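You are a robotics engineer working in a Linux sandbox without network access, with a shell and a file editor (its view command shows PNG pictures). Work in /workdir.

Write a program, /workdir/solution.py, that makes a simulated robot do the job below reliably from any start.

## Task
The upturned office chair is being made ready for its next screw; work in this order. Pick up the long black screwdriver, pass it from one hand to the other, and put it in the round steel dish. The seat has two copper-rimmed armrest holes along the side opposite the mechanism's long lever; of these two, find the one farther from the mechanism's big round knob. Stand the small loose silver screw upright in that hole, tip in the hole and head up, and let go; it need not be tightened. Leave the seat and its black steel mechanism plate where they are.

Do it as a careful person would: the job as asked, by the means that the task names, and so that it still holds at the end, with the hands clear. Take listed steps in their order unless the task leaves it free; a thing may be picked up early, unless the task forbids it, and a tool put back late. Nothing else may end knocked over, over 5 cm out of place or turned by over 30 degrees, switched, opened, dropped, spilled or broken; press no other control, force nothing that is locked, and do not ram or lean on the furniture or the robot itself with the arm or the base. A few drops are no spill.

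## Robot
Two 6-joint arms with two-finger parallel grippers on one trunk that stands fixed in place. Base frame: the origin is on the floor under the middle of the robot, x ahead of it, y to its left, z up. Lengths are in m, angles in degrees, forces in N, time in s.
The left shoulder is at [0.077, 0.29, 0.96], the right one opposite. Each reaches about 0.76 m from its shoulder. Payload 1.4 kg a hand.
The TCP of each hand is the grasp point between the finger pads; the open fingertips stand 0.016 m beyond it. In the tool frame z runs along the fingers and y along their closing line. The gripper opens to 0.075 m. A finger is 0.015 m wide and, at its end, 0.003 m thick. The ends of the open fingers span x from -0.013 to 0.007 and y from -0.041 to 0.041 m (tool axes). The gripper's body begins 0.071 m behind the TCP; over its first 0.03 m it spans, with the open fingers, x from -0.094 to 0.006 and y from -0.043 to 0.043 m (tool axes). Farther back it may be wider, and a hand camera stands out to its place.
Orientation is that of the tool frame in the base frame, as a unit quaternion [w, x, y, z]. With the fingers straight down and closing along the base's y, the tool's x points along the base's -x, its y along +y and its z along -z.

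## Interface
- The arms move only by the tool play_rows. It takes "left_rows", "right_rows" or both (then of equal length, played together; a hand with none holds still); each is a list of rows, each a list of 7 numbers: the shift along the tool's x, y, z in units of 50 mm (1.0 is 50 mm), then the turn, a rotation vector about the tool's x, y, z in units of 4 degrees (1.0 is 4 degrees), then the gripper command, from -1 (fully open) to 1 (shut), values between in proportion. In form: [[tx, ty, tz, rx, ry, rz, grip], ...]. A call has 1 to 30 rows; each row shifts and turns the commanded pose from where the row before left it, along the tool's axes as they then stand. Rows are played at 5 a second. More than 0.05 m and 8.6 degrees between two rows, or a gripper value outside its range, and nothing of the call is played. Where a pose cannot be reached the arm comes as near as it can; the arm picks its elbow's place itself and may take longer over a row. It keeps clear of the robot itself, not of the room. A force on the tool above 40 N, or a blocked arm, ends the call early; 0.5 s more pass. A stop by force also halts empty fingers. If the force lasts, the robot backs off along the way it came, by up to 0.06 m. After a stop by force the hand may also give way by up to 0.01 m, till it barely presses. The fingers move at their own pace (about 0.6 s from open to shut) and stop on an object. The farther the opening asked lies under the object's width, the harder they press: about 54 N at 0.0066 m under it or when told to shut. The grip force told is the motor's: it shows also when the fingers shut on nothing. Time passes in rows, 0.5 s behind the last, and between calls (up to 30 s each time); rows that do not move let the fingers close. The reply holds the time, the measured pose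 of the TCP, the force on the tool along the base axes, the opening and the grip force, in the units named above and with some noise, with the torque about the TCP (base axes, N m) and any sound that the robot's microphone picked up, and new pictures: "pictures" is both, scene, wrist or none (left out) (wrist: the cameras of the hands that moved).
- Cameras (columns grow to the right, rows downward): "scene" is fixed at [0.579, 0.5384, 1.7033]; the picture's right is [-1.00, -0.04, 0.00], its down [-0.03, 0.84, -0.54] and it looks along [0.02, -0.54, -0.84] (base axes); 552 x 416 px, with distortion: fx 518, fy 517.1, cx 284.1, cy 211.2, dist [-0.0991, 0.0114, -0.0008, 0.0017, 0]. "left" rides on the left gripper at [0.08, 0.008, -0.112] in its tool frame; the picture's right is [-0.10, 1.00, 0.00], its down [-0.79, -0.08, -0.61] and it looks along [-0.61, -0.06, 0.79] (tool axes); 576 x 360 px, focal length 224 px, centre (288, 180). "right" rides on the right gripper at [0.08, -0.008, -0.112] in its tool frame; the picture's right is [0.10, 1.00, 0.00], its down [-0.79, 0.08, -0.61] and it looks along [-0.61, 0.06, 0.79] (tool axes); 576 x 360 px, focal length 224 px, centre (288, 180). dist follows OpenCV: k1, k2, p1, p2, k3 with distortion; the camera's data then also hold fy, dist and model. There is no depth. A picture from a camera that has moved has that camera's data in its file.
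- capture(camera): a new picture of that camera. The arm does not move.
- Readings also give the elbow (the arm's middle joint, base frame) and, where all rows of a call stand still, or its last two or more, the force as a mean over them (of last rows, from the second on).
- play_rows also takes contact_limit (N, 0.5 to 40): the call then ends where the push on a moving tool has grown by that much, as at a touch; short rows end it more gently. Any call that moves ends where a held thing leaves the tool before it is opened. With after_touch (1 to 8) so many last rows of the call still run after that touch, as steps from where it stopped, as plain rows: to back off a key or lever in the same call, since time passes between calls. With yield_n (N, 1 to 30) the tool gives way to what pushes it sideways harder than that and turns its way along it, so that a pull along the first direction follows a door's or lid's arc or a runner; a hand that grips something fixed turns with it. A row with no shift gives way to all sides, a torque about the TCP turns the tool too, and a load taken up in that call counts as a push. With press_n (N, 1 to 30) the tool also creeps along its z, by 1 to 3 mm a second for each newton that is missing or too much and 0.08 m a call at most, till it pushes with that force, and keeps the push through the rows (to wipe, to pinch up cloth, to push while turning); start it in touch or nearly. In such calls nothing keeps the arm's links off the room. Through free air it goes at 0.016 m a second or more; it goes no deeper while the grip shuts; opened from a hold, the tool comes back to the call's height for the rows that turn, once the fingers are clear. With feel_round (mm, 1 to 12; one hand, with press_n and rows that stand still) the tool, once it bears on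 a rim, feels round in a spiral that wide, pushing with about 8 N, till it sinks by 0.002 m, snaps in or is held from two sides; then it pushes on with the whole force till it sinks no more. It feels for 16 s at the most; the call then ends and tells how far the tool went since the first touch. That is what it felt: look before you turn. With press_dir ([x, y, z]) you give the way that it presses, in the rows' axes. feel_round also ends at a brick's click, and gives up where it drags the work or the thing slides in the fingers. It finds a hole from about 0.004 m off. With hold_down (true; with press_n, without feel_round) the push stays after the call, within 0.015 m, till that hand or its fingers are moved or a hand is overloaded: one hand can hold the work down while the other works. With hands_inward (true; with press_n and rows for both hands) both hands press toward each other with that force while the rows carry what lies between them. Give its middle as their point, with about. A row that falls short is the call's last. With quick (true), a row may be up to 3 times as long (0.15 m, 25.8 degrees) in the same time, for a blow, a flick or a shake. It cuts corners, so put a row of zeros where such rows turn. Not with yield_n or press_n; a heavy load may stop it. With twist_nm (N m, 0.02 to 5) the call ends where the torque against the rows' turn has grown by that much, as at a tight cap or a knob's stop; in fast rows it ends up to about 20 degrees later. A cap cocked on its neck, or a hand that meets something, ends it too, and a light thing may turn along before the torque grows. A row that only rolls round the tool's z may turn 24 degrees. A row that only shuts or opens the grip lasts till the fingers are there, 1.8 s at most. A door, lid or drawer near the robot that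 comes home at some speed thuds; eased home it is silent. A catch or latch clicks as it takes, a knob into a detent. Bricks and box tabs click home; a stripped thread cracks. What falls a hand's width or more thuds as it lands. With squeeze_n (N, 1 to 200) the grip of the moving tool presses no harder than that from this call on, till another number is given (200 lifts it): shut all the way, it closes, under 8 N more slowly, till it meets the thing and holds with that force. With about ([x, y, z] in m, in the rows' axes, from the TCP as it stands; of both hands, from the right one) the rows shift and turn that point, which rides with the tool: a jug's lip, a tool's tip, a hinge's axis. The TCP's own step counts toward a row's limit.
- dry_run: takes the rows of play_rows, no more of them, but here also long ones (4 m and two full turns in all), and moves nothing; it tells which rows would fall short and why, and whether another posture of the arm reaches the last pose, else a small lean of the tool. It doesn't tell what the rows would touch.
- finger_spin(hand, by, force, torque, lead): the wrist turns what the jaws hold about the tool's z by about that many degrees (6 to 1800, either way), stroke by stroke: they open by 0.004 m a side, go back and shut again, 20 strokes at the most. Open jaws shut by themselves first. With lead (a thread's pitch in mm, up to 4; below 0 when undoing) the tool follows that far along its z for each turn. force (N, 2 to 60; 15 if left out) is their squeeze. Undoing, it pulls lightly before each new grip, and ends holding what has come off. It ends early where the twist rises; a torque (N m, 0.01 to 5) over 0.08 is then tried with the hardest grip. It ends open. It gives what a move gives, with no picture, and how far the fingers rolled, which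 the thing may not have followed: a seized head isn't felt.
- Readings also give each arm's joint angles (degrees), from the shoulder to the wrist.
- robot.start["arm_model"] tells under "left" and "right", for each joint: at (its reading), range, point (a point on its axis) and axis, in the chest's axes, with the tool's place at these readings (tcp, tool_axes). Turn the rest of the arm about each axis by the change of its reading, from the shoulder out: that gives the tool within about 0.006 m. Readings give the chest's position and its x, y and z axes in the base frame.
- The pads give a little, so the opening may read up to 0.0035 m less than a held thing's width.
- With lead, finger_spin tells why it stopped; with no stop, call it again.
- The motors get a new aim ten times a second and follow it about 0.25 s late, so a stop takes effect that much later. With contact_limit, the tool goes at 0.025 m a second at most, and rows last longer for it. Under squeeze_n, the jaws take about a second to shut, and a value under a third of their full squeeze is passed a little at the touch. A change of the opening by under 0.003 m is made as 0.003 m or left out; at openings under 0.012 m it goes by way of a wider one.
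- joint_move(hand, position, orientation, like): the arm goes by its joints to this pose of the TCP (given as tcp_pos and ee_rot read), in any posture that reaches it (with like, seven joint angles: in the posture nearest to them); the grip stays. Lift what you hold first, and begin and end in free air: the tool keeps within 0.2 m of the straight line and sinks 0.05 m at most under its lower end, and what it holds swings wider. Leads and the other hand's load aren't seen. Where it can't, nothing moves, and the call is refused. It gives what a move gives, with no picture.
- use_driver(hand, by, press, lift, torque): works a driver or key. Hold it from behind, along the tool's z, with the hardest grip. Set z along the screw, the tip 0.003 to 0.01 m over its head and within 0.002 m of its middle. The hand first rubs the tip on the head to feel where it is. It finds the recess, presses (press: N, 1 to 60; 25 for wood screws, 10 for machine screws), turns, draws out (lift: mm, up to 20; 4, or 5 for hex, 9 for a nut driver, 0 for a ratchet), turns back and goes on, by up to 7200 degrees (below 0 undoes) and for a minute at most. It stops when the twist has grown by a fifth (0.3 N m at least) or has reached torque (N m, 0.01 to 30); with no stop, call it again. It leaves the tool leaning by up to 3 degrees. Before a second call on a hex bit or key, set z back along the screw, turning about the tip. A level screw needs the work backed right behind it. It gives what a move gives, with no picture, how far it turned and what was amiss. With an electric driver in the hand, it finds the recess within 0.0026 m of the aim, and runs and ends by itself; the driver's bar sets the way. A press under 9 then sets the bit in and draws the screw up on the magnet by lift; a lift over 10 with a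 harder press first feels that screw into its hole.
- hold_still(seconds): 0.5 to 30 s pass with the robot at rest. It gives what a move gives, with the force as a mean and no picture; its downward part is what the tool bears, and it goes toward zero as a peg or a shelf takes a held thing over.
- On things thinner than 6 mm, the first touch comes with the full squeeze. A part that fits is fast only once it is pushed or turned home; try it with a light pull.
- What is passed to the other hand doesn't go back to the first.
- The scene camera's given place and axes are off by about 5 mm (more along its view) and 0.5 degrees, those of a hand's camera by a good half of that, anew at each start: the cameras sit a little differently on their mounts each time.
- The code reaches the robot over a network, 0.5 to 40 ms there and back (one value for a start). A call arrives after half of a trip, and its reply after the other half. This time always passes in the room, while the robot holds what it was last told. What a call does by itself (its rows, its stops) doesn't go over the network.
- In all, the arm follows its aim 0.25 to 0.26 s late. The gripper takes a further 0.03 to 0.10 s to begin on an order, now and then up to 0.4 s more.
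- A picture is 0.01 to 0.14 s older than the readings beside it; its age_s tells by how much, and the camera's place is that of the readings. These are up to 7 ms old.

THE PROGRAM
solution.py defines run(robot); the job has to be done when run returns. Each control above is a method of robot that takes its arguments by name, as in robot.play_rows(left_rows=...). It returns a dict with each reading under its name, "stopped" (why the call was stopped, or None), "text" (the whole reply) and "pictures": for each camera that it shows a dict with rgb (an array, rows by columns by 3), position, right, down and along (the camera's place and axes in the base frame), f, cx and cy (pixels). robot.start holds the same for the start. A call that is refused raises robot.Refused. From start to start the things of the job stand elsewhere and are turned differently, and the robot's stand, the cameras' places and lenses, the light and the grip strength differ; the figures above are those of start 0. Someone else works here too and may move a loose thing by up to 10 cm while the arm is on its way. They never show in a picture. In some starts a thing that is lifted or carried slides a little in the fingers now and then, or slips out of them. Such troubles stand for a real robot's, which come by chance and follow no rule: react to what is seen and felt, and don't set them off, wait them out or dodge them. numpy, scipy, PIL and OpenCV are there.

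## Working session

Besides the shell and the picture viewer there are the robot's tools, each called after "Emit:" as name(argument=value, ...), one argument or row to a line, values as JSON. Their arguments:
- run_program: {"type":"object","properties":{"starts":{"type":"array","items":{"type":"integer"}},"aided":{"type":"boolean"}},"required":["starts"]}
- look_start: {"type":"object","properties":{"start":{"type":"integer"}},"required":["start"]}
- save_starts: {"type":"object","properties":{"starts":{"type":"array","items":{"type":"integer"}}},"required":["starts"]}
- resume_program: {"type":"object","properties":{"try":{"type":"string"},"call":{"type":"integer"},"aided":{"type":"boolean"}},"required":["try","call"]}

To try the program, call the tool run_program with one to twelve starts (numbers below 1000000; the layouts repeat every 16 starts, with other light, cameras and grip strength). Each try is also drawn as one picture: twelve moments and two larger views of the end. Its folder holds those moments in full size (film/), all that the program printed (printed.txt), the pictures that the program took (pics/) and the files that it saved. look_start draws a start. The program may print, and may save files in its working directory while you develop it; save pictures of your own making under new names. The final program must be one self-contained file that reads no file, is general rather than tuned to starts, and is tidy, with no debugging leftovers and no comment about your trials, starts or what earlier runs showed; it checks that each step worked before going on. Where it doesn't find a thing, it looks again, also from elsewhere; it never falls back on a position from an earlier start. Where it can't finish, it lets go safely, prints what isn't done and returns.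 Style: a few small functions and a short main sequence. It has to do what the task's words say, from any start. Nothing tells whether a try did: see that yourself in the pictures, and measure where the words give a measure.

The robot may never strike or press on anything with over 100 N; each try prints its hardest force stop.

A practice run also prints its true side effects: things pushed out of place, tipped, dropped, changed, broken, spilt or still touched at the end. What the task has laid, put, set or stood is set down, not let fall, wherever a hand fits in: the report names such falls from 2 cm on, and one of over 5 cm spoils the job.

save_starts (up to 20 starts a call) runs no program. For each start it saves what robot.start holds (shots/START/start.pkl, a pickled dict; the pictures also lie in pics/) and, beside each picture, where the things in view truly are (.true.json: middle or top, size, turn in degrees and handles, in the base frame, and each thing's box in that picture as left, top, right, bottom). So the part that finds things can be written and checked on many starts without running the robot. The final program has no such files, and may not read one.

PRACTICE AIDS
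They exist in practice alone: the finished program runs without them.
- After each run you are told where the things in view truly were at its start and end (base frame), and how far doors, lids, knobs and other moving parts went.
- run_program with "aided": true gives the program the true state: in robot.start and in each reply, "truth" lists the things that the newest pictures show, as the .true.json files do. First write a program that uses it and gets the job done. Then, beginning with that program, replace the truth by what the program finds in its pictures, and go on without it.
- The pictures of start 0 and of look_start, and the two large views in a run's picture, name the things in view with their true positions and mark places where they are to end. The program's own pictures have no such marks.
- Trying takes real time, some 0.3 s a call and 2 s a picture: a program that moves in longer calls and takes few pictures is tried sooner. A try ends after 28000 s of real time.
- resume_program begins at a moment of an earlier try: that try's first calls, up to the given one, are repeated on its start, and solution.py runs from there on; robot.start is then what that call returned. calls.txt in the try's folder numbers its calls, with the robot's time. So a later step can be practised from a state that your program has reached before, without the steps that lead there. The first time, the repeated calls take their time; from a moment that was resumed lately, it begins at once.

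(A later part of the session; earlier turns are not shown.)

```bash
cd /workdir && ls && wc -l src/*.py && cat src/a_base.py src/b_parts.py
```

```text
__pycache__
ba.py
ba0.pkl
ba1.pkl
ba2.pkl
ba2.py
ba3.py
ba4.py
bl.py
build.py
clr.py
crop.py
dev.py
devdriver.py
dz.py
exp_pecks.py
fits.py
head.py
jt.py
kin.py
lg.py
lm.py
mont.py
pics
pk.py
qz.py
rad.py
runs
shots
sol.py
solution.py
src
src_bak_024
start0
stiff.py
t1.py
t2.py
t3.py
t4.py
t5.py
t6.py
t7.py
t8.py
t9.py
t_chair.py
t_fing.py
t_reg.py
taps.py
tr.py
tt.py
util.py
views.py
viz
   94 src/a_base.py
   74 src/b_parts.py
  168 src/c_view.py
  149 src/d_find.py
  320 src/e_arm.py
  106 src/f_look.py
  140 src/g_driver.py
  153 src/h_screw.py
   71 src/i_main.py
 1275 total
"""Upturned office chair: screwdriver into the dish by way of both hands, screw into its armrest hole.

The arms' readings are some degrees off, so every hand picture is matched against the marks on
the seat (copper rims, staples, plate screws) and the arm's calibration is updated from it.
Lengths are in metres and angles in radians; drawings of parts are given in millimetres.
"""
from collections import namedtuple

import cv2
import numpy as np
from numpy.linalg import inv, norm
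from scipy import ndimage
from scipy.spatial.transform import Rotation

MM, DEG = 0.001, np.pi / 180
X, Y, UP = np.eye(3)


class Failed(Exception):
    """A step could not be done."""


# ---------------------------------------------------------------- geometry

def rot(vector):
    """Rotation matrices of rotation vectors."""
    matrices = Rotation.from_rotvec(np.reshape(vector, (-1, 3))).as_matrix()
    return matrices.reshape(np.shape(vector) + (3,))


def rotvec(matrix):
    vectors = Rotation.from_matrix(np.reshape(matrix[..., :3, :3], (-1, 3, 3))).as_rotvec()
    return vectors.reshape(matrix.shape[:-2] + (3,))


def frame(axes, origin):
    """4 x 4 poses. Like most helpers here, it takes stacks as well."""
    pose = np.zeros(np.broadcast_shapes(np.shape(axes)[:-2], np.shape(origin)[:-1]) + (4, 4))
    pose[..., :3, :3], pose[..., :3, 3], pose[..., 3, 3] = axes, origin, 1
    return pose


def shift(vector):
    return frame(np.eye(3), vector)


def turn(vector):
    return frame(rot(vector), np.zeros(3))


def origin(pose):
    return pose[..., :3, 3]


def carry(pose, points):
    """Points given in a pose's axes, in the outer axes."""
    points = np.asarray(points)
    moved = points @ np.swapaxes(pose[..., :3, :3], -1, -2)
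    return moved + (origin(pose) if points.ndim == 1 else origin(pose)[..., None, :])


def unit(v):
    return v / norm(v, axis=-1, keepdims=True)


def along(axis, amounts):
    return np.multiply.outer(amounts, axis)


def level(angle):
    """Level unit vectors at these headings."""
    return along(X, np.cos(angle)) + along(Y, np.sin(angle))


def heading_of(v):
    return np.arctan2(v[..., 1], v[..., 0])


def hand_pose(place, heading, tilt):
    """Fingers leaning from straight down toward the heading, closing line level, camera below."""
    return shift(place) @ turn(along(UP, heading)) @ turn(along(Y, np.pi - tilt))


def ring(radius, z=0.0, n=16):
    return radius * level(np.arange(n) * 2 * np.pi / n) + UP * z


def grid(*axes):
    return np.stack(np.meshgrid(*axes, indexing="ij"), -1).reshape(-1, len(axes))


def span(half, step):
    return np.arange(-round(half / step), round(half / step) + 1) * step


# ---------------------------------------------------------------- the parts

SEAT_Z = 0.82  # height of the seat's upturned underside on the bench

# The chair's own frame: origin in the middle of the seat's underside, x toward the lever.
HOLES = MM * np.array([[-193.3, 98, 0], [-193.9, -29.4, -0.6], [186.5, 96, 0], [187, -32.4, -1]])
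RIMS = [  # outline of the copper round each hole
    [[13.6, 2.5], [8.4, 5.7], [-3, 9.3], [-7.4, 3.8], [-8.5, 0], [-8.1, -4.5], [-5.1, -6.8],
     [1.1, -8.3], [7.4, -4.7], [12.4, -0.5]],
    [[10.6, 0.6], [6.8, 5], [2.8, 8.4], [-0.4, 9.7], [-7.2, 5.2], [-8.4, -5.6], [-2.2, -7.9],
     [7.5, -5.7], [10.3, -1.6]],
    ring(11, n=8)[:, :2], ring(8, n=8)[:, :2]]
PLATE_SCREWS = MM * np.array([[-82, 115.8, 11.3], [-82.3, -94.2, 11.3], [68, 115.8, 5.5], [67.7, -94.5, 6]])
STAPLES = MM * np.array([  # both ends
    [-204.4, 95.4, -206, 85], [-220.9, 54.2, -212.5, 47.8], [-219.4, -39.5, -212.6, -47.1],
    [-218.5, -117.2, -212.5, -126], [-222.5, 146.2, -213.7, 140.6], [-206.6, 205.2, -210.6, 195.6],
    [-136.1, 238.8, -146.9, 237.2], [-102.5, 249.2, -107.3, 240], [-28, 251.1, -37.8, 246.3],
    [6.9, 251, -4.1, 249.8], [45.4, 246.4, 35.4, 246]])
LEVER = MM * np.array([250, -10, 32])
KNOB = MM * np.array([-10, -68, 95])


def chair_marks():
    """Outlines of the small bright things that are fixed to the seat."""
    marks = [hole + MM * np.c_[rim, np.zeros(len(rim))] for hole, rim in zip(HOLES, RIMS)]
    marks += [head + MM * np.r_[ring(6.3, -2), ring(4, 2.5)] for head in PLATE_SCREWS]
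    for x0, y0, x1, y1 in STAPLES:
        ends = np.array([[x0, y0, 0], [x1, y1, 0]])
        marks.append(np.concatenate([ends + p for p in MM * np.r_[ring(0.6, 0, 4), [UP * 0.6]]]))
    return marks


class Chair:
    def __init__(self, x, y, yaw):
        self.pose = frame(rot(UP * yaw), [x, y, SEAT_Z])
        self.marks = [carry(self.pose, mark) for mark in chair_marks()]

    def target_hole(self):
        """Of the holes opposite the lever, the one farther from the knob."""
        opposite = [hole for hole in HOLES if hole @ LEVER < 0]
        return carry(self.pose, max(opposite, key=lambda hole: norm(hole - KNOB)))


def outline(*groups):
    """Sample points on the outline of a turned part. Each group is a list of circles (place along
    the axis, radius) and the outward directions wanted there (degrees from the axis)."""
    return np.array([[s * MM, r * MM, way * DEG] for circles, ways in groups for s, r in circles for way in ways])


BENCH_Z = 0.75
SIDES = (-90, 90)
DRIVER_LENGTH, HANDLE_RADIUS = 0.186, 0.015
HANDLE = outline(([(8, 14), (25, 15), (45, 15), (62, 14.3), (70, 12.8), (77, 11.2), (85, 9.7), (97, 11)], SIDES),
                 ([(1, 9)], (180,)), ([(3, 12)], (-135, 135)), ([(102, 9.5)], (-55, 55)),
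                 ([(55, 15)], (-40, 40)), ([(20, 15)], (-140, 140)))
SHAFT = outline(([(s, 2.6) for s in range(112, 180, 9)], SIDES))
SCREW_LENGTH, FLANGE_AT, FLANGE_WIDTH = 0.021, 0.0166, 0.0132
SHANK = outline(([(1.5, 3), (4, 3), (7, 3)], SIDES), ([(0.3, 2.7)], (180, -145, 145)))
HEAD = outline(([(16.6, 6.6)], SIDES), ([(19.8, 4.2)], (-45, 45, 0)), ([(16, 6.6)], (-130, 130)))
SCREW = np.r_[SHANK, HEAD]
DISH_RADIUS, DISH_HEIGHT = 0.075, 0.043
DISH_RIM = outline(([(43, 74.5)], range(0, 360, 10)))

# A thing to be carried: balls that cover it (place along its axis, radius), the width of its grip,
# and the opening to reach round it with.
Part = namedtuple("Part", "name balls width opening")
DRIVER = Part("screwdriver", MM * np.array([[15, 15], [45, 15], [75, 13], [100, 10], [130, 4], [158, 4], [183, 4]]),
              0.032, 0.048)
LOOSE_SCREW = Part("screw", np.zeros((0, 2)), 0.0115, 0.032)

FINGER = MM * np.array([[2, 0, 15], [-3, 0, 15], [-12, 0, 8], [-22, 0, -20], [10, 0, -20], [6, 0, 8],
                        [3, 1.3, 16.5], [3, 3, 15], [8, 6.5, -20]])  # its end, the pad at y = 0
```

```bash
cd /workdir && cat src/c_view.py src/d_find.py
```

```text
# ---------------------------------------------------------------- pictures

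def camera_pose(picture):
    axes = np.array([picture[key] for key in ("right", "down", "along")]).T
    return frame(rot(rotvec(axes)), picture["position"])


class View:
    """A picture with its camera. The pose can be corrected by a twist about a pivot."""

    def __init__(self, picture, pivot, camera=None):
        self.rgb = picture["rgb"].astype(np.float32)
        self.gray = np.log(cv2.GaussianBlur(self.rgb.mean(2), (0, 0), 0.6) + 20)
        self.focal = np.array([picture["f"], picture.get("fy", picture["f"])])
        self.centre = np.array([picture["cx"], picture["cy"]]) - 0.5
        self.dist = picture.get("dist")
        self.camera, self.pivot = camera_pose(picture) if camera is None else camera, pivot
        self.hidden = np.zeros(self.gray.shape, np.uint8)
        self.correct(np.zeros(6))

    def correct(self, twist):
        pose = frame(rot(twist[:3]), self.pivot + twist[3:]) @ shift(-self.pivot) @ self.camera
        self.twist, self.axes, self.pos = twist, pose[:3, :3], origin(pose)

    def project(self, points):
        local = (points - self.pos) @ self.axes
        xy = local[..., :2] / np.maximum(local[..., 2:], 1e-3)
        if self.dist is not None:
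            k1, k2, p1, p2, k3 = self.dist
            x, y = xy[..., 0], xy[..., 1]
            r2 = np.minimum(x * x + y * y, 1.5)
            k = 1 + r2 * (k1 + r2 * (k2 + r2 * k3))
            xy = np.stack([x * k + 2 * p1 * x * y + p2 * (r2 + 2 * x * x),
                           y * k + 2 * p2 * x * y + p1 * (r2 + 2 * y * y)], -1)
        return xy * self.focal + self.centre

    def at_height(self, pixels, z):
        """Where the rays through these pixels come down to a height (far off, if they rise)."""
        rays = np.c_[(pixels - self.centre) / self.focal, np.ones(len(pixels))]
        for _ in range(0 if self.dist is None else 6):
            rays[:, :2] += (pixels - self.project(self.pos + rays @ self.axes.T)) / self.focal
        rays = rays @ self.axes.T
        return self.pos + rays * (z - self.pos[2]) / np.minimum(rays[:, 2:], -1e-3)

    def sample(self, image, points, outside=np.nan):
        """The image's values at these points of the room."""
        uv = self.project(points)
        where = [uv[..., 1], uv[..., 0]]
        values = ndimage.map_coordinates(image, where, order=1, cval=outside)
        return np.where(ndimage.map_coordinates(self.hidden, where, order=0), outside, values)

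    def hide(self, parts):
        """Mark what these convex parts cover as not to be used."""
        for part in parts:
            pixels = np.clip(self.project(part), -3000, 3000)
            cv2.fillConvexPoly(self.hidden, cv2.convexHull(np.int32(pixels.round())), 1)

    def sees(self, points):
        return np.isfinite(self.sample(self.gray, points))

    def pixel_jacobian(self, points):
        """How the points' pixels change with the twist."""
        twist, before, columns = self.twist, self.project(points), []
        for step in np.eye(6) * 1e-5:
            self.correct(twist + step)
            columns.append((self.project(points) - before) / 1e-5)
        self.correct(twist)
        return np.stack(columns, -1)


def silhouette(outlines, corner, size, blur=0.8):
    """Soft mask of the convex hulls of some pixel outlines, in a window."""
    fine = np.zeros((size[1] * 4, size[0] * 4), np.uint8)
    for outline in outlines:
        hull = cv2.convexHull(np.int32(((outline - corner + 0.5) * 8 - 0.5).round()))
        finer = np.zeros((size[1] * 8, size[0] * 8), np.uint8)
        cv2.fillConvexPoly(finer, hull, 255)
        fine = np.maximum(fine, cv2.resize(finer, fine.shape[::-1], interpolation=cv2.INTER_AREA))
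    mask = cv2.resize(fine.astype(np.float32) / 255, tuple(size), interpolation=cv2.INTER_AREA)
    return cv2.GaussianBlur(mask, (0, 0), blur)


def match(view, parts, reach, least=0.55, tone=1, crop=None):
    """Where a bright (tone 1) or dark (-1) shape of convex parts, cropped to some points, shows
    within `reach` pixels of where it is expected: (correlation, shift in pixels), best first."""
    image = tone * view.gray
    outlines = [view.project(part) for part in parts]
    pixels = np.concatenate(outlines) if crop is None else view.project(crop)
    corner = np.floor(pixels.min(0)).astype(int) - 4
    size = np.ceil(pixels.max(0)).astype(int) + 5 - corner
    low = np.maximum(corner - int(reach) - 1, 0)
    high = np.minimum(corner + size + int(reach) + 1, image.shape[::-1])
    if size.max() > 150 or (high - low < size + 2).any():
        return []
    shape = silhouette(outlines, corner, size)
    band = cv2.dilate(np.uint8(shape > 0.3 * shape.max()), np.ones((3, 3)), iterations=3)
    window = np.s_[low[1]:high[1], low[0]:high[0]]
    patch, weight = image[window] - image[window].mean(), band.astype(np.float32)
    shape = (shape - shape[band > 0].mean()) * weight
    total, squares, product, hidden = (
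        cv2.matchTemplate(a, b, cv2.TM_CCORR) for a, b in
        [(patch, weight), (patch ** 2, weight), (patch, shape), (np.float32(view.hidden[window]), weight)])
    spread = np.maximum(squares - total ** 2 / band.sum(), 0) + band.sum() * 0.03 ** 2
    score = np.where(hidden > 0.1 * band.sum(), 0, product / np.sqrt(spread * (shape ** 2).sum()))
    peaks = (score == ndimage.maximum_filter(score, 5)) & (score > least)
    found = []
    for y, x in np.argwhere(peaks[1:-1, 1:-1]) + 1:
        fraction = [vertex(*score[y, x - 1:x + 2]), vertex(*score[y - 1:y + 2, x])]
        found.append((score[y, x], low + [x, y] + fraction - corner))
    return sorted(found, key=lambda peak: -peak[0])[:5]


def vertex(before, peak, after):
    """Offset of the top of the parabola through three samples."""
    return 0.5 * (before - after) / min(before - 2 * peak + after, -1e-9)


def register(view, chair, covariance):
    """Correct the view's pose, uncertain by this covariance, by the chair's marks.
    Returns the twist's new covariance and the number of marks that agree."""
    middles = np.array([mark.mean(0) for mark in chair.marks])
    expected, slopes = view.project(middles), view.pixel_jacobian(middles)
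    candidates = []
    for i, mark in enumerate(chair.marks):
        sight = unit(middles[i] - view.pos)
        reach = min(3.5 * np.sqrt(np.trace(slopes[i] @ covariance @ slopes[i].T)) + 3, 70)
        if sight @ view.axes[:, 2] > 0.5 and sight[2] < -0.06:
            sigma = 0.9 if len(HOLES) <= i < len(HOLES) + len(PLATE_SCREWS) else 0.5
            candidates += [(i, score, shift, sigma) for score, shift in match(view, [mark], reach)]
    trials = [agreeing(seed, candidates, slopes, covariance) for seed in candidates]
    merit, chosen = max(trials, key=lambda trial: trial[0], default=(0, []))
    if len(chosen) < 3 or merit < 6:
        return covariance, 0
    index = [c[0] for c in chosen]
    seen = expected[index] + [c[2] for c in chosen]
    weights = np.repeat([1 / c[3] for c in chosen], 2)
    prior, prior_information = view.twist, inv(covariance)
    for _ in range(4):
        error = (seen - view.project(middles[index])).ravel() * weights
        slope = view.pixel_jacobian(middles[index]).reshape(-1, 6) * weights[:, None]
        information = prior_information + slope.T @ slope
        pull = slope.T @ error + prior_information @ (prior - view.twist)
        view.correct(view.twist + np.linalg.solve(information, pull))
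    view.chosen = (index, seen, merit)  # DEV
    return inv(information), len(chosen)


def agreeing(seed, candidates, slopes, covariance):
    """Grow a set of mark sightings that one pose explains, from a seed: (log likelihood, set)."""
    twist, merit, chosen, rest = np.zeros(6), 0.0, [], [seed]
    while rest:
        slope = slopes[[c[0] for c in rest]]
        noise = np.array([(c[3] ** 2 + (0.04 * norm(c[2])) ** 2) for c in rest])
        spread = slope @ covariance @ slope.transpose(0, 2, 1) + noise[:, None, None] * np.eye(2)
        miss = np.array([c[2] for c in rest]) - slope @ twist
        distance = np.einsum("ni,nij,nj->n", miss, inv(spread), miss)
        gain = 12 * np.array([c[1] for c in rest]) - 3 - 0.5 * (distance + np.log(np.linalg.det(spread)))
        k = int(np.argmax(np.where(distance < 14, gain, -np.inf)))
        if distance[k] >= 14 or (chosen and gain[k] < -1):
            break
        kalman = covariance @ slope[k].T @ inv(spread[k])
        twist, covariance = twist + kalman @ miss[k], covariance - kalman @ slope[k] @ covariance
        merit += gain[k]
        chosen.append(rest[k])
        rest = [c for c in candidates if all(c[0] != other[0] for other in chosen)]
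    return merit, chosen


# ---------------------------------------------------------------- finding things

SCENE_COVARIANCE = np.diag([0.01] * 3 + [0.008] * 3) ** 2


def find_chair(picture):
    """Search the scene picture for the pattern of holes and plate screws round a dark mechanism.
    Returns the chair and the twist that makes the scene camera agree with it."""
    view = View(picture, np.array([0.75, -0.2, SEAT_Z]))
    opened = cv2.morphologyEx(view.gray, cv2.MORPH_OPEN, np.ones((13, 13)))
    dark = opened < np.percentile(view.gray, 90) - 0.5
    spots = cv2.GaussianBlur(np.minimum(view.gray - opened, 0.9) * dark, (0, 0), 1.6)
    step, xs, ys = 0.003, np.arange(0.15, 1.4, 0.003), np.arange(-0.9, 0.6, 0.003)
    plane = grid(xs, ys, [SEAT_Z]).reshape(len(xs), len(ys), 3)
    holes, heads = (np.minimum(view.sample(spots, plane + UP * z, 0), 0.4) for z in (0, 0.008))
    plain = np.minimum(view.sample(spots + 0.3 * ~dark, plane, 0.3), 0.3)
    around = (HOLES[:, None] + ring(0.022, n=4)).reshape(-1, 3)
    guesses, edge = [], 85
    for yaw in np.radians(np.arange(0, 360, 1.5)):
        score = 0
        for layer, points, weight in (holes, HOLES, 1.5), (heads, PLATE_SCREWS, 1), (plain, around, -0.5):
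            for i, j, _ in np.int32((points @ rot(UP * yaw).T / step).round()) + edge:
                score = score + weight * layer[i:i + len(xs) - 2 * edge, j:j + len(ys) - 2 * edge]
        i, j = np.unravel_index(score.argmax(), score.shape)
        guesses.append((score[i, j], xs[i + edge], ys[j + edge], yaw))
    best = (4, None, None)
    for _, x, y, yaw in sorted(guesses, reverse=True)[:8]:
        for _ in range(2):
            chair = Chair(x, y, yaw)
            view = View(picture, origin(chair.pose))
            count = register(view, chair, SCENE_COVARIANCE)[1]
            yaw -= view.twist[2]
        best = max(best, (count, chair, view.twist), key=lambda guess: guess[0])
    return best[1:]


def axis_frame(start, axis):
    """The pose of a turned part: x along its axis, y level, z down."""
    side = unit(np.cross(axis, UP + 1e-6 * X))
    return frame(np.stack([axis, side, np.cross(axis, side)], -1), start)


def direction(heading, slope):
    return level(heading) * np.cos(slope)[..., None] + along(UP, np.sin(slope))


def contrast(view, poses, samples, pixels=1.2):
    """How much brighter a turned part is just inside its outline than just outside, from -1 to 1,
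    for each guess of its pose and each sample. It is 0 where the view does not show it."""
    s, radius, way = samples.T[..., None]
    axis = poses[:, None, :3, 0]
    middle = origin(poses)[:, None] + s * axis
    sight = middle - view.pos
    side = unit(np.cross(axis, sight))
    normal = np.cross(unit(sight), side) * np.cos(way) + side * np.sin(way)
    edge = middle + radius * unit(normal - (normal * axis).sum(-1, keepdims=True) * axis)
    step = normal * norm(sight, axis=-1, keepdims=True) * pixels / view.focal[0]
    rise = view.sample(view.gray, edge - step) - view.sample(view.gray, edge + step)
    return np.nan_to_num(np.tanh(rise / 0.18))


def large_enough(view, poses, size, pixels):
    """1 where a thing of this size covers so many pixels; less where it is smaller."""
    return np.minimum(size * view.focal[0] / norm(origin(poses) - view.pos, axis=-1) / pixels, 1)


def driver_fit(view, poses):
    shaft = contrast(view, poses, SHAFT, 1.5).reshape(len(poses), -1, 2).mean(-1)
    fit = 0.4 * np.abs(shaft).mean(-1) - 0.6 * contrast(view, poses, HANDLE, 1.5).mean(-1)
    return fit * large_enough(view, poses, 2 * HANDLE_RADIUS, 16)


def screw_fit(view, poses):
    return contrast(view, poses, SCREW).mean(-1) * large_enough(view, poses, FLANGE_WIDTH, 10)


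def held_screw_fit(view, poses):
    return np.abs(contrast(view, poses, SCREW)).mean(-1)


def head_fit(view, poses):
    return contrast(view, poses, HEAD).mean(-1)


def dish_fit(view, poses):
    return np.abs(contrast(view, poses, DISH_RIM)).mean(-1)


def search(merit, guesses, spread, keep=160):
    """The best of many guesses, improved by random trials round the best ones; and its merit."""
    random, scores = np.random.default_rng(0), merit(guesses)
    for scale in 0.75 ** np.arange(9):
        best = np.argsort(-scores)[:max(int(keep * scale ** 1.5), 6)]
        trials = np.repeat(guesses[best], 10, 0)
        trials = trials + random.normal(size=trials.shape) * spread * scale
        guesses, scores = np.r_[guesses[best], trials], np.r_[scores[best], merit(trials)]
    return guesses[scores.argmax()], scores.max()


def refit(fit, views, pose, about, spread):
    """Adjust a pose to the views by a twist (spread in mm and degrees) in the frame `about`.
    Returns the new pose and its mean fit."""
    spread = np.array(spread) * np.repeat([MM, DEG], 3)

    def moved(g):
        return about @ frame(rot((g * spread)[..., 3:]), (g * spread)[..., :3]) @ inv(about) @ pose

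    def merit(g):
        return sum(fit(view, moved(g)) for view in views) - 0.012 * (g ** 2).sum(1)

    guesses = np.random.default_rng(0).normal(size=(1500, 6)) * np.linspace(0, 2, 1500)[:, None]
    best = moved(search(merit, guesses, 0.4, 60)[0])
    return best, np.mean([fit(view, best[None])[0] for view in views])


def glints(views, z, inside):
    """Places at this height, within a region, where a view shows something small and bright."""
    found = []
    for view in views:
        gray = cv2.GaussianBlur(view.gray, (0, 0), 0.7)
        raised = gray - cv2.morphologyEx(gray, cv2.MORPH_OPEN, np.ones((15, 15)))
        peaks = (raised > 0.15) & (gray == ndimage.maximum_filter(gray, 3)) & (view.hidden == 0)
        places = view.at_height(np.argwhere(peaks)[np.argsort(-raised[peaks])][:, ::-1], z)
        found.append(places[inside(places)][:400])
    return np.concatenate(found)


def find_lying(fit, views, places, slope, station):
    """The best pose of a thing that lies with this station of its axis near one of the places,
    and the sum of its fits."""
    def poses(g):
        return axis_frame(g[..., :3], direction(g[..., 3], np.array(slope))) @ shift(-station * X)

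    if not len(places):
        return None, 0
    headings = np.arange(0, 360, 6) * DEG
    guesses = np.c_[np.repeat(places, len(headings), 0), np.tile(headings, len(places))]
    best, merit = search(lambda g: sum(fit(view, poses(g)) for view in views), guesses, [0.004, 0.004, 0, 3 * DEG])
    return poses(best), merit


def find_standing(fit, views, places):
    """The best pose of a thing that stands near one of the places, and the sum of its fits."""
    if not len(places):
        return None, 0
    best, merit = search(lambda g: sum(fit(view, axis_frame(g, UP)) for view in views), places, [0.003, 0.003, 0])
    return axis_frame(best, UP), merit
```

```bash
cd /workdir && cat src/e_arm.py src/f_look.py
```

```text
# ---------------------------------------------------------------- the room

def box_distance(gaps):
    """Signed distance from a box, given the gaps along its axes."""
    return norm(np.maximum(gaps, 0), axis=-1) + np.minimum(gaps.max(-1), 0)


class Room:
    """What the arms have to keep clear of: the seat, its star of legs, and boxes in the chair's frame."""

    def __init__(self, robot):
        self.robot, picture = robot, robot.start["pictures"]["scene"]
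        for _ in range(3):
            self.chair, self.twist = find_chair(picture)
            if self.chair:
                break
            picture = robot.capture(camera="scene")["pictures"]["scene"]
        else:
            raise Failed("the chair is not to be seen")
        self.boxes = {"bench": ([-0.23, -2, -1], [2, 2, -0.07]),
                      "mechanism": ([-0.088, -0.11, 0], [0.08, 0.13, 0.03]),
                      "column": ([-0.04, -0.1, 0], [0.02, 0.05, 0.33])}

    def look(self):
        """A new picture from the scene camera."""
        view = View(self.robot.capture(camera="scene")["pictures"]["scene"], origin(self.chair.pose))
        view.correct(self.twist)
        return view

    def beyond_seat(self, places):
        """How far places are outside the seat's rounded outline, seen from above."""
        return box_distance(np.abs(carry(inv(self.chair.pose), places)[..., :2]) - [0.15, 0.178]) - 0.08

    def on_seat(self, places):
        """Which places are over the seat's near half and not over the mechanism."""
        local = carry(inv(self.chair.pose), places)[..., :2]
        free = (np.abs(local - [-0.004, 0.01]) > [0.07, 0.115]).any(-1)
        return free & (local[..., 0] < 0.07) & (self.beyond_seat(places) < 0)

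    def beside_seat(self, places):
        """Which places are over the bench, near the seat."""
        local = carry(inv(self.chair.pose), places)[..., :2]
        return (self.beyond_seat(places) > 0) & (np.abs(local) < [0.25, 0.6]).all(-1)

    def add(self, name, points, margin=0.0):
        local = carry(inv(self.chair.pose), points)
        self.boxes[name] = local.min(0) - margin, local.max(0) + margin

    def distance(self, points, without=()):
        local = carry(inv(self.chair.pose), points)
        radius = norm(local[..., :2] - [-0.01, 0.019], axis=-1)
        gaps = [np.stack([radius - 0.36, 0.313 + 0.2 * radius - local[..., 2]], -1),
                np.stack([self.beyond_seat(points), local[..., 2] - MM], -1)]
        gaps += [np.maximum(low - local, local - high)
                 for name, (low, high) in self.boxes.items() if name not in without]
        return np.min([box_distance(gap) for gap in gaps], 0)


# ---------------------------------------------------------------- the arms

JOINTS = [0, 1, 3, 4, 5, 6]  # the third of the seven readings belongs to no joint
SHOULDER = np.eye(6)[1]
OPEN = 0.075
HAND_BALLS = MM * np.array([  # x, y, z, radius in the tool's axes
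    [-15, 0, -40, 22], [-20, 0, -75, 30], [-60, 0, -95, 36], [-44, 0, -130, 48],
    [40, 0, -112, 12], [80, 0, -112, 17]])
LINK_RADIUS = 0.042
PLAY = 0.14 * DEG  # half the first joint's backlash; gravity takes up that of the others
FRICTION = DEG * np.array([0.32, 1.0, 0.4, 0.35, 0.25, 0.15])  # how far each joint trails its aim
# Spread of the calibration: six joint offsets, a shift of the stand, a twist of the tool.
CALIBRATION_SPREAD = np.r_[DEG * np.array([0.8, 0.8, 1, 2, 2, 3.5]), MM * np.array([10, 10, 3]),
                           [0.5 * DEG] * 3, [1.5 * MM] * 3]


def damped(slope, error, damping):
    """The damped least-squares step that takes an error away."""
    wide = np.swapaxes(slope, -1, -2)
    return np.linalg.solve(wide @ slope + damping * np.eye(6), wide @ error[..., None])[..., 0]


class Linkage:
    """The arm's kinematics as its motors read them."""

    def __init__(self, model, chest):
        self.rest = np.radians(model["at"])[JOINTS]
        self.low, self.high = np.radians(model["range"])[JOINTS].T
        self.low[2] = 18 * DEG  # the elbow stays on this side of straight
        self.points = np.array(model["point"])[JOINTS] + chest
        self.axes = unit(np.array(model["axis"])[JOINTS])
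        self.tool = frame(rot(rotvec(np.array(model["tool_axes"]).T)), np.add(model["tcp"], chest))

    def forward(self, q):
        """The tool's pose, the joints' points and the Jacobian (turn, shift)."""
        links = shift(self.points) @ turn(self.axes * (q - self.rest)[..., None]) @ shift(-self.points)
        pose, points, axes = np.eye(4), [], []
        for i in range(6):
            pose = pose @ links[..., i, :, :]
            points.append(carry(pose, self.points[i]))
            axes.append(pose[..., :3, :3] @ self.axes[i])
        pose, points, axes = pose @ self.tool, np.stack(points, -2), np.stack(axes, -2)
        screws = np.concatenate([axes, np.cross(axes, origin(pose)[..., None, :] - points)], -1)
        return pose, points, np.swapaxes(screws, -1, -2)

    def inverse(self, goal, q=None, straightest=None):
        """Joint angles for the poses, and whether they get there."""
        if q is None:
            q = DEG * np.array([0, 45, 70, 20, 90, 0]) + along(
                np.eye(6)[0], heading_of(origin(goal) - self.points[0]))
        weights = np.array([0.2, 0.2, 0.2, 1, 1, 1])
        low = np.where(np.arange(6) == 2, straightest or self.low, self.low)
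        for _ in range(25):
            pose, _, jacobian = self.forward(q)
            error = weights * np.concatenate([rotvec(goal @ inv(pose)), origin(goal) - origin(pose)], -1)
            if np.abs(error).max() < 1e-6:
                break
            slope = weights[:, None] * jacobian
            step = damped(slope, error, 2e-5)
            pinned = (q <= low) & (step < 0) | (q >= self.high) & (step > 0)
            step = damped(slope * ~pinned[..., None, :], error, 2e-5)
            q = np.clip(q + step / np.maximum(1, np.abs(step).max(-1, keepdims=True) / 0.4), low, self.high)
        return q, norm(error, axis=-1) < 0.5 * MM


class Arm:
    """Moves one hand in the room's true coordinates, and keeps its calibration."""

    def __init__(self, robot, side, room):
        self.robot, self.side, self.room, self.other = robot, side, room, None
        self.linkage = Linkage(robot.start["arm_model"][side], robot.start["chest position"])
        self.state, self.covariance = np.zeros(15), np.diag(CALIBRATION_SPREAD ** 2)
        self.swivel = np.radians(robot.start[side + "_joint angles"][0])
        self.read(robot.start)
        self.command, self.aim_q, self.seen_q, self.trail = self.reading, self.q, self.q, np.zeros(6)
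        self.mount = inv(self.reading) @ camera_pose(robot.start["pictures"][side])
        self.opening, self.part, self.held = OPEN, None, None

    def read(self, reply):
        w, x, y, z = reply[self.side + "_ee_rot"]
        self.reading = frame(Rotation.from_quat([x, y, z, w]).as_matrix(), reply[self.side + "_tcp_pos"])
        self.motors = np.radians(reply[self.side + "_joint angles"])[JOINTS]
        self.q = self.linkage.inverse(self.reading, self.motors, 2 * DEG)[0]
        self.swivel = self.motors[0] = self.q[0] = np.clip(self.swivel, self.q[0] - PLAY, self.q[0] + PLAY)
        self.width = reply[self.side + "_grip_width"]
        return reply

    def slack(self):
        return frame(rot(self.state[9:12]), self.state[12:])

    def pose(self, q=None):
        """Where the tool truly is, now or at these readings."""
        pose = self.linkage.forward((self.q if q is None else q) + self.state[:6])[0]
        return shift(self.state[6:9]) @ pose @ self.slack()

    def solve(self, goal, near=None):
        """The readings at which the tool truly has these poses, and whether it gets there."""
        goal = shift(-self.state[6:9]) @ goal @ inv(self.slack())
        q, reached = self.linkage.inverse(goal, None if near is None else near + self.state[:6])
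        return q - self.state[:6], reached

    def picture(self):
        return self.play([self.aim_q], pictures="wrist")["pictures"][self.side]

    def look(self, picture=None):
        """A picture from the hand, matched with the chair; this improves the calibration."""
        if picture is None:
            picture = self.picture()
        kept = np.r_[np.ones(9), np.full(6, 0.98 * np.exp(-norm(self.q - self.seen_q) / 0.8))]
        self.state, self.seen_q = kept * self.state, self.q
        self.covariance = np.outer(kept, kept) * self.covariance + np.diag((1 - kept ** 2) * CALIBRATION_SPREAD ** 2)
        pose = self.pose()
        slope = np.hstack([self.linkage.forward(self.q + self.state[:6])[2], np.eye(6)[:, 3:],
                           np.kron(np.eye(2), pose[:3, :3])])
        view = View(picture, origin(pose), pose @ self.mount)
        view.hide(self.fingers())
        before = slope @ self.covariance @ slope.T
        after, view.marks_seen = register(view, self.room.chair, before)
        gain = self.covariance @ slope.T @ inv(before)
        self.state = self.state + gain @ view.twist
        self.covariance = self.covariance - gain @ (before - after) @ gain.T
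        view.after = after  # DEV
        getattr(self.robot, 'views', []).append(view); view.side = self.side; view.hand = self.pose()  # DEV
        return view

    def fingers(self):
        """Rough outlines of the two fingers, in the room."""
        outline = MM * np.array([[-8, 0, 17], [7, 0, 17], [11, 0, -20], [11, 0, -70], [-45, 0, -70], [-30, 0, -20]])
        thickness = 0.004 + 0.25 * (0.017 - outline[:, 2])
        return [carry(self.pose(), np.r_[outline + side * Y * (self.width / 2 - MM),
                                         outline + side * along(Y, self.width / 2 + thickness)])
                for side in (-1, 1)]

    def balls(self, q):
        """The arm, the hand and its load as balls: centres and radii."""
        pose, joints = self.pose(q), self.linkage.forward(q + self.state[:6])[1] + self.state[6:9]
        hand = HAND_BALLS
        if self.part:
            hand = np.r_[hand, np.c_[carry(self.held, along(X, self.part.balls[:, 0])), self.part.balls[:, 1]]]
        links = np.array([[1, 0], [0.67, 0.33], [0.33, 0.67], [0, 1]]) @ joints[..., 2:4, :]
        wrist = carry(pose, MM * np.array([[-44, 0, -175]]))
        return (np.concatenate([carry(pose, hand[:, :3]), wrist, links], -2),
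                np.r_[hand[:, 3], [LINK_RADIUS] * 5])

    def clearance(self, q, without=(), other_q=None):
        """Least distance of all but the fingertips from the room and from the other arm."""
        centres, radii = self.balls(q)
        others, other_radii = self.other.balls(self.other.q if other_q is None else other_q)
        apart = norm(centres[..., None, :] - others[..., None, :, :], axis=-1) - other_radii
        return (np.minimum(self.room.distance(centres, without), apart.min(-1)) - radii).min(-1)

    def row(self, q):
        """The row to these joint angles, rounded as the robot rounds it, so that no error adds up."""
        step = inv(self.command) @ self.linkage.forward(q)[0]
        millimetres, degrees = np.round(origin(step) / MM, 1), np.round(rotvec(step) / DEG, 2)
        self.command = self.command @ frame(rot(degrees * DEG), millimetres * MM)
        self.swivel = np.clip(self.swivel, q[0] - 2 * FRICTION[0], q[0] + 2 * FRICTION[0])
        return np.r_[millimetres / 50, degrees / 4, 1 - 2 * self.opening / OPEN].tolist()

    def play(self, path, **options):
        """Command these joint angles, one set a row."""
        offset = self.aim_q - self.motors - self.trail
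        for first in range(0, len(path), 30):
            rows = [self.row(q) for q in path[first:first + 30]]
            reply = self.read(self.robot.play_rows(**{self.side + "_rows": rows}, **options))
            if reply["stopped"] or "out of reach" in reply["text"]:
                note("SHORT", reply["stopped"], [v for k, v in reply.items() if "reach" in k])  # DEV
                self.command, self.aim_q, self.trail = self.reading, self.q, np.zeros(6)
                break
        else:
            self.aim_q, self.trail = path[-1], np.clip(path[-1] - self.motors - offset, -FRICTION, FRICTION)
        if self.part and self.width < 0.002:
            name, self.part = self.part.name, None
            raise Failed(f"the {name} slipped out of the {self.side} hand")
        return reply

    def sweep(self, corners, pace=1.0, **options):
        """Go through joint-space corners, starting and ending gently."""
        fine = np.concatenate([np.linspace(a, b, 40) for a, b in zip([self.aim_q, *corners], corners)])
        poses = self.linkage.forward(fine)[0]
        steps = inv(poses[:-1]) @ poses[1:]
        effort = np.maximum(norm(origin(steps), axis=-1) / 0.025, norm(rotvec(steps), axis=-1) / (5.2 * DEG))
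        done = np.r_[0, np.cumsum(effort + 1e-9)]
        ease = 0.5 - 0.5 * np.cos(np.linspace(0, np.pi, int(done[-1] / pace) + 3)[1:])
        path = np.stack([np.interp(ease * done[-1], done, joint) for joint in fine.T], -1)
        return self.play([*path, path[-1]], **options)

    def travel(self, goal):
        """Go to a pose through free air, by a detour if the direct way is not clear. A load is kept low."""
        end, reached = self.solve(goal)
        if not reached:
            raise Failed(f"the {self.side} hand cannot reach where it has to go")
        random = np.random.default_rng(0)
        spread = random.uniform(0, 0.5, (400, 1)) * random.normal(size=(400, 6))
        vias = self.q + random.uniform(0.1, 0.9, (400, 1)) * (end - self.q) + spread * (np.arange(400) > 0)[:, None]
        vias = np.clip(vias, self.linkage.low + 0.05, self.linkage.high - 0.05)
        paths = np.concatenate([np.linspace(self.q, vias, 14), np.linspace(vias, end, 14)])
        tips = carry(self.pose(paths), [[0, side * self.width / 2, 0.012] for side in (-1, 1)])
        room = np.minimum(self.clearance(paths), self.room.distance(tips).min(-1) - 0.015)
        steps = norm(np.diff(paths, axis=0), axis=-1)
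        high = np.maximum(tips[1:, :, 0, 2] - tips[[0, -1], 0, 0, 2].max(), 0) * bool(self.part)
        cost = (steps * (1 + (np.maximum(0.03 - room[1:], 0) / 0.008) ** 2 + (high / 0.015) ** 2)).sum(0)
        if room[2:-2, cost.argmin()].min() < 0.004: note(self.side, "TIGHT", room[:, cost.argmin()] / MM)  # DEV
        corners = np.array([self.q, vias[cost.argmin()], end])
        return self.sweep(list(corners[1:] + FRICTION * np.tanh(np.diff(corners, axis=0) / DEG)))

    def advance(self, step, **options):
        """Turn the joints by so much, allowing for their friction; idle joints are relaxed."""
        aim = self.aim_q + step + FRICTION * np.tanh(step / (0.06 * DEG)) - self.trail
        return self.sweep([np.clip(aim, self.linkage.low, self.linkage.high)], **options)

    def move(self, goal, **options):
        """Go straight to a pose nearby."""
        return self.advance(self.solve(goal, self.q)[0] - self.q, **options)

    def slopes(self, point):
        """How the tool turns and a point of it shifts with each joint."""
        pose, _, jacobian = self.linkage.forward(self.q + self.state[:6])
        return jacobian[:3], jacobian[3:] + np.cross(jacobian[:3].T, pose[:3, :3] @ point).T

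    def fine_step(self, point, offset):
        """The joint step that shifts a point of the tool a little without the shoulder, which sticks most."""
        turns, shifts = self.slopes(point)
        return damped(np.r_[0.01 * turns, shifts] * (1 - SHOULDER), np.r_[0, 0, 0, offset], 2e-5)

    def settle(self, goal, within=(0.7, 0.7, 1.5), tries=8, point=np.zeros(3)):
        """Creep up on a pose till a point of the tool is within so many millimetres of its place."""
        for left in range(tries, -1, -1):
            miss = carry(goal, point) - carry(self.pose(), point)
            step = self.fine_step(point, miss)
            askew = norm(rotvec(goal @ inv(self.pose(self.q + step)))) > 3 * DEG
            if (np.abs(miss) < MM * np.array(within)).all() and not askew:
                return True
            if left:
                self.move(goal) if askew or norm(miss) > 0.012 else self.advance(0.8 * step)
        return False

    def nod(self, rise, point=np.zeros(3), pace=1.0):
        """Raise or lower a point of the tool by the shoulder alone, so that it takes a known way."""
        self.advance(SHOULDER * rise / (self.slopes(point)[1][2] @ SHOULDER), pace=pace)

    def relax(self):
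        """Stop pushing on whatever the hand touches."""
        self.play([self.q] * 2)
        self.trail = np.zeros(6)

    def grip(self, opening, **options):
        self.opening = opening
        return self.play([self.aim_q] * 4, **options)

    def ease(self, poses, without=(), other_q=None):
        """How comfortable these poses are: 0 with room to spare, below -1 out of the question."""
        q, reached = self.solve(poses)
        slack = np.minimum(q - self.linkage.low, self.linkage.high - q)
        cramped = np.maximum(1 - slack / (DEG * np.array([8, 8, 42, 10, 20, 10])), 0).max(-1)
        near = np.maximum(1 - self.clearance(q, without, other_q) / 0.03, 0)
        return np.where(reached, -(cramped / 0.52) ** 2 - (near / 0.87) ** 4, -100)

    def bearing(self, place):
        return heading_of(place - self.linkage.points[0])


# ---------------------------------------------------------------- looking with the hands

def note(*words):  # DEV
    print(*words)  # DEV
# DEV
# DEV
def check(*words):  # DEV
    return ''  # DEV
# DEV
# DEV
def rest_pose(arm, outward=25 * DEG):
    side = np.sign(arm.linkage.points[0, 1])
    return hand_pose([0.42, side * 0.44, 0.93], side * outward, 70 * DEG)


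def align_camera(arm):
    """Find how the camera sits on the hand, from the open fingertips against the wall."""
    fingers = [(FINGER + Y * OPEN / 2) * [1, side, 1] for side in (-1, 1)]
    for outward in DEG * np.array([25, 5, 50]):
        arm.travel(rest_pose(arm, outward))
        view = View(arm.picture(), np.zeros(3), arm.mount)
        for reach in 18, 4:
            found = [match(view, [finger], reach, 0.85, -1, finger[finger[:, 2] > 0]) for finger in fingers]
            if not all(found):
                break
            slope = view.pixel_jacobian(np.array([finger[0] for finger in fingers]))[..., 3:]
            step = np.linalg.lstsq(slope.reshape(4, 3), np.ravel([f[0][1] for f in found]), rcond=None)[0]
            view.correct(view.twist + np.r_[0, 0, 0, step])
        else:
            arm.mount = shift(view.twist[3:]) @ arm.mount
            note(arm.side, "mount", view.twist[3:] / MM, [round(float(f[0][0]), 2) for f in found])  # DEV
            return
    raise Failed(f"the {arm.side} camera does not see its own fingertips")


def watch(arm, place, distance=0.21, heading=None, steep=42 * DEG):
    """Look at a place, as nearly as can be from this distance, heading and steepness."""
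    heading = arm.bearing(place) if heading is None else heading
    options = grid(span(60 * DEG, 10 * DEG), span(20 * DEG, 5 * DEG), np.array([-0.04, -0.02, 0, 0.02, 0.04, 0.07, 0.1, 0.15, 0.2]))
    sight = along([-0.26, 0, 0.966], distance + options[:, 2]) + origin(arm.mount)
    poses = hand_pose(place, heading + options[:, 0], 75 * DEG - steep + options[:, 1]) @ shift(-sight)
    low = np.maximum(0.05 - arm.room.distance(carry(poses, UP * 0.016)), 0)
    cost = (np.c_[options, low] ** 2 / np.array([50 * DEG, 20 * DEG, 0.08, 0.015]) ** 2).sum(1)
    ease = arm.ease(poses)
    if ease.max() > -50:
        arm.travel(poses[np.argmin(cost - 2 * ease)])
    return arm.look()


def survey(arms, place):
    """Views of a place from both hands and from the scene camera."""
    return [watch(arm, place, 0.25) for arm in arms] + [arms[0].room.look()]


def rest(*arms):
    for arm in arms:
        arm.travel(rest_pose(arm))


# ---------------------------------------------------------------- gripping

def backed(pose, distance):
    """The pose drawn back along the fingers."""
    return pose @ shift(along(UP, -distance))


def sunk(poses, opening, floor):
    """How far the fingertips reach below a floor."""
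    finger = FINGER + Y * opening / 2
    return np.maximum(floor - carry(poses, np.r_[finger, finger * [1, -1, 1]])[..., 2].min(-1), 0)


def off_floor(poses, opening, floor):
    """The poses drawn back till the fingertips are just on a floor."""
    return backed(poses, sunk(poses, opening, floor) / np.maximum(-poses[..., 2, 2], 0.1))


def take_hold(arm, part, pose):
    """Note where in the hand a turned part is. The fingers have brought it into their middle plane."""
    held = inv(arm.pose()) @ pose
    axis = unit(held[:3, 0] * [1, 0, 1])
    arm.part, arm.held = part, frame(np.c_[axis, Y, np.cross(axis, Y)], origin(held) * [1, 0, 1])


def close_on(arm, part, pose, goal, floor):
    """Shut the fingers on a part and lift it. Where they can't get deep enough while open,
    they rest lightly on the floor as they shut, and so sink in."""
    if sunk(goal, arm.opening, floor + MM):
        arm.nod(goal[2, 3] - arm.pose()[2, 3] - 0.005, pace=0.3)
    arm.grip(0, squeeze_n=10)
    arm.grip(0, squeeze_n=200)
    note("gripped", arm.width, "off", origin(inv(goal) @ arm.pose()) / MM, "elbow %.0f" % (arm.q[2] / DEG))  # DEV
    if not 0.75 < arm.width / part.width < 1.2:
        raise Failed(f"the {arm.side} hand missed the {part.name}")
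    take_hold(arm, part, pose)
    arm.relax()
    arm.move(shift(UP * 0.04) @ arm.pose())


def let_go(arm, spare=0.02):
    """Open the fingers a little and draw them away."""
    arm.part = None
    arm.relax()
    arm.grip(min(arm.width + spare, OPEN))
    arm.move(shift(UP * 0.02) @ backed(arm.pose(), 0.04))
```

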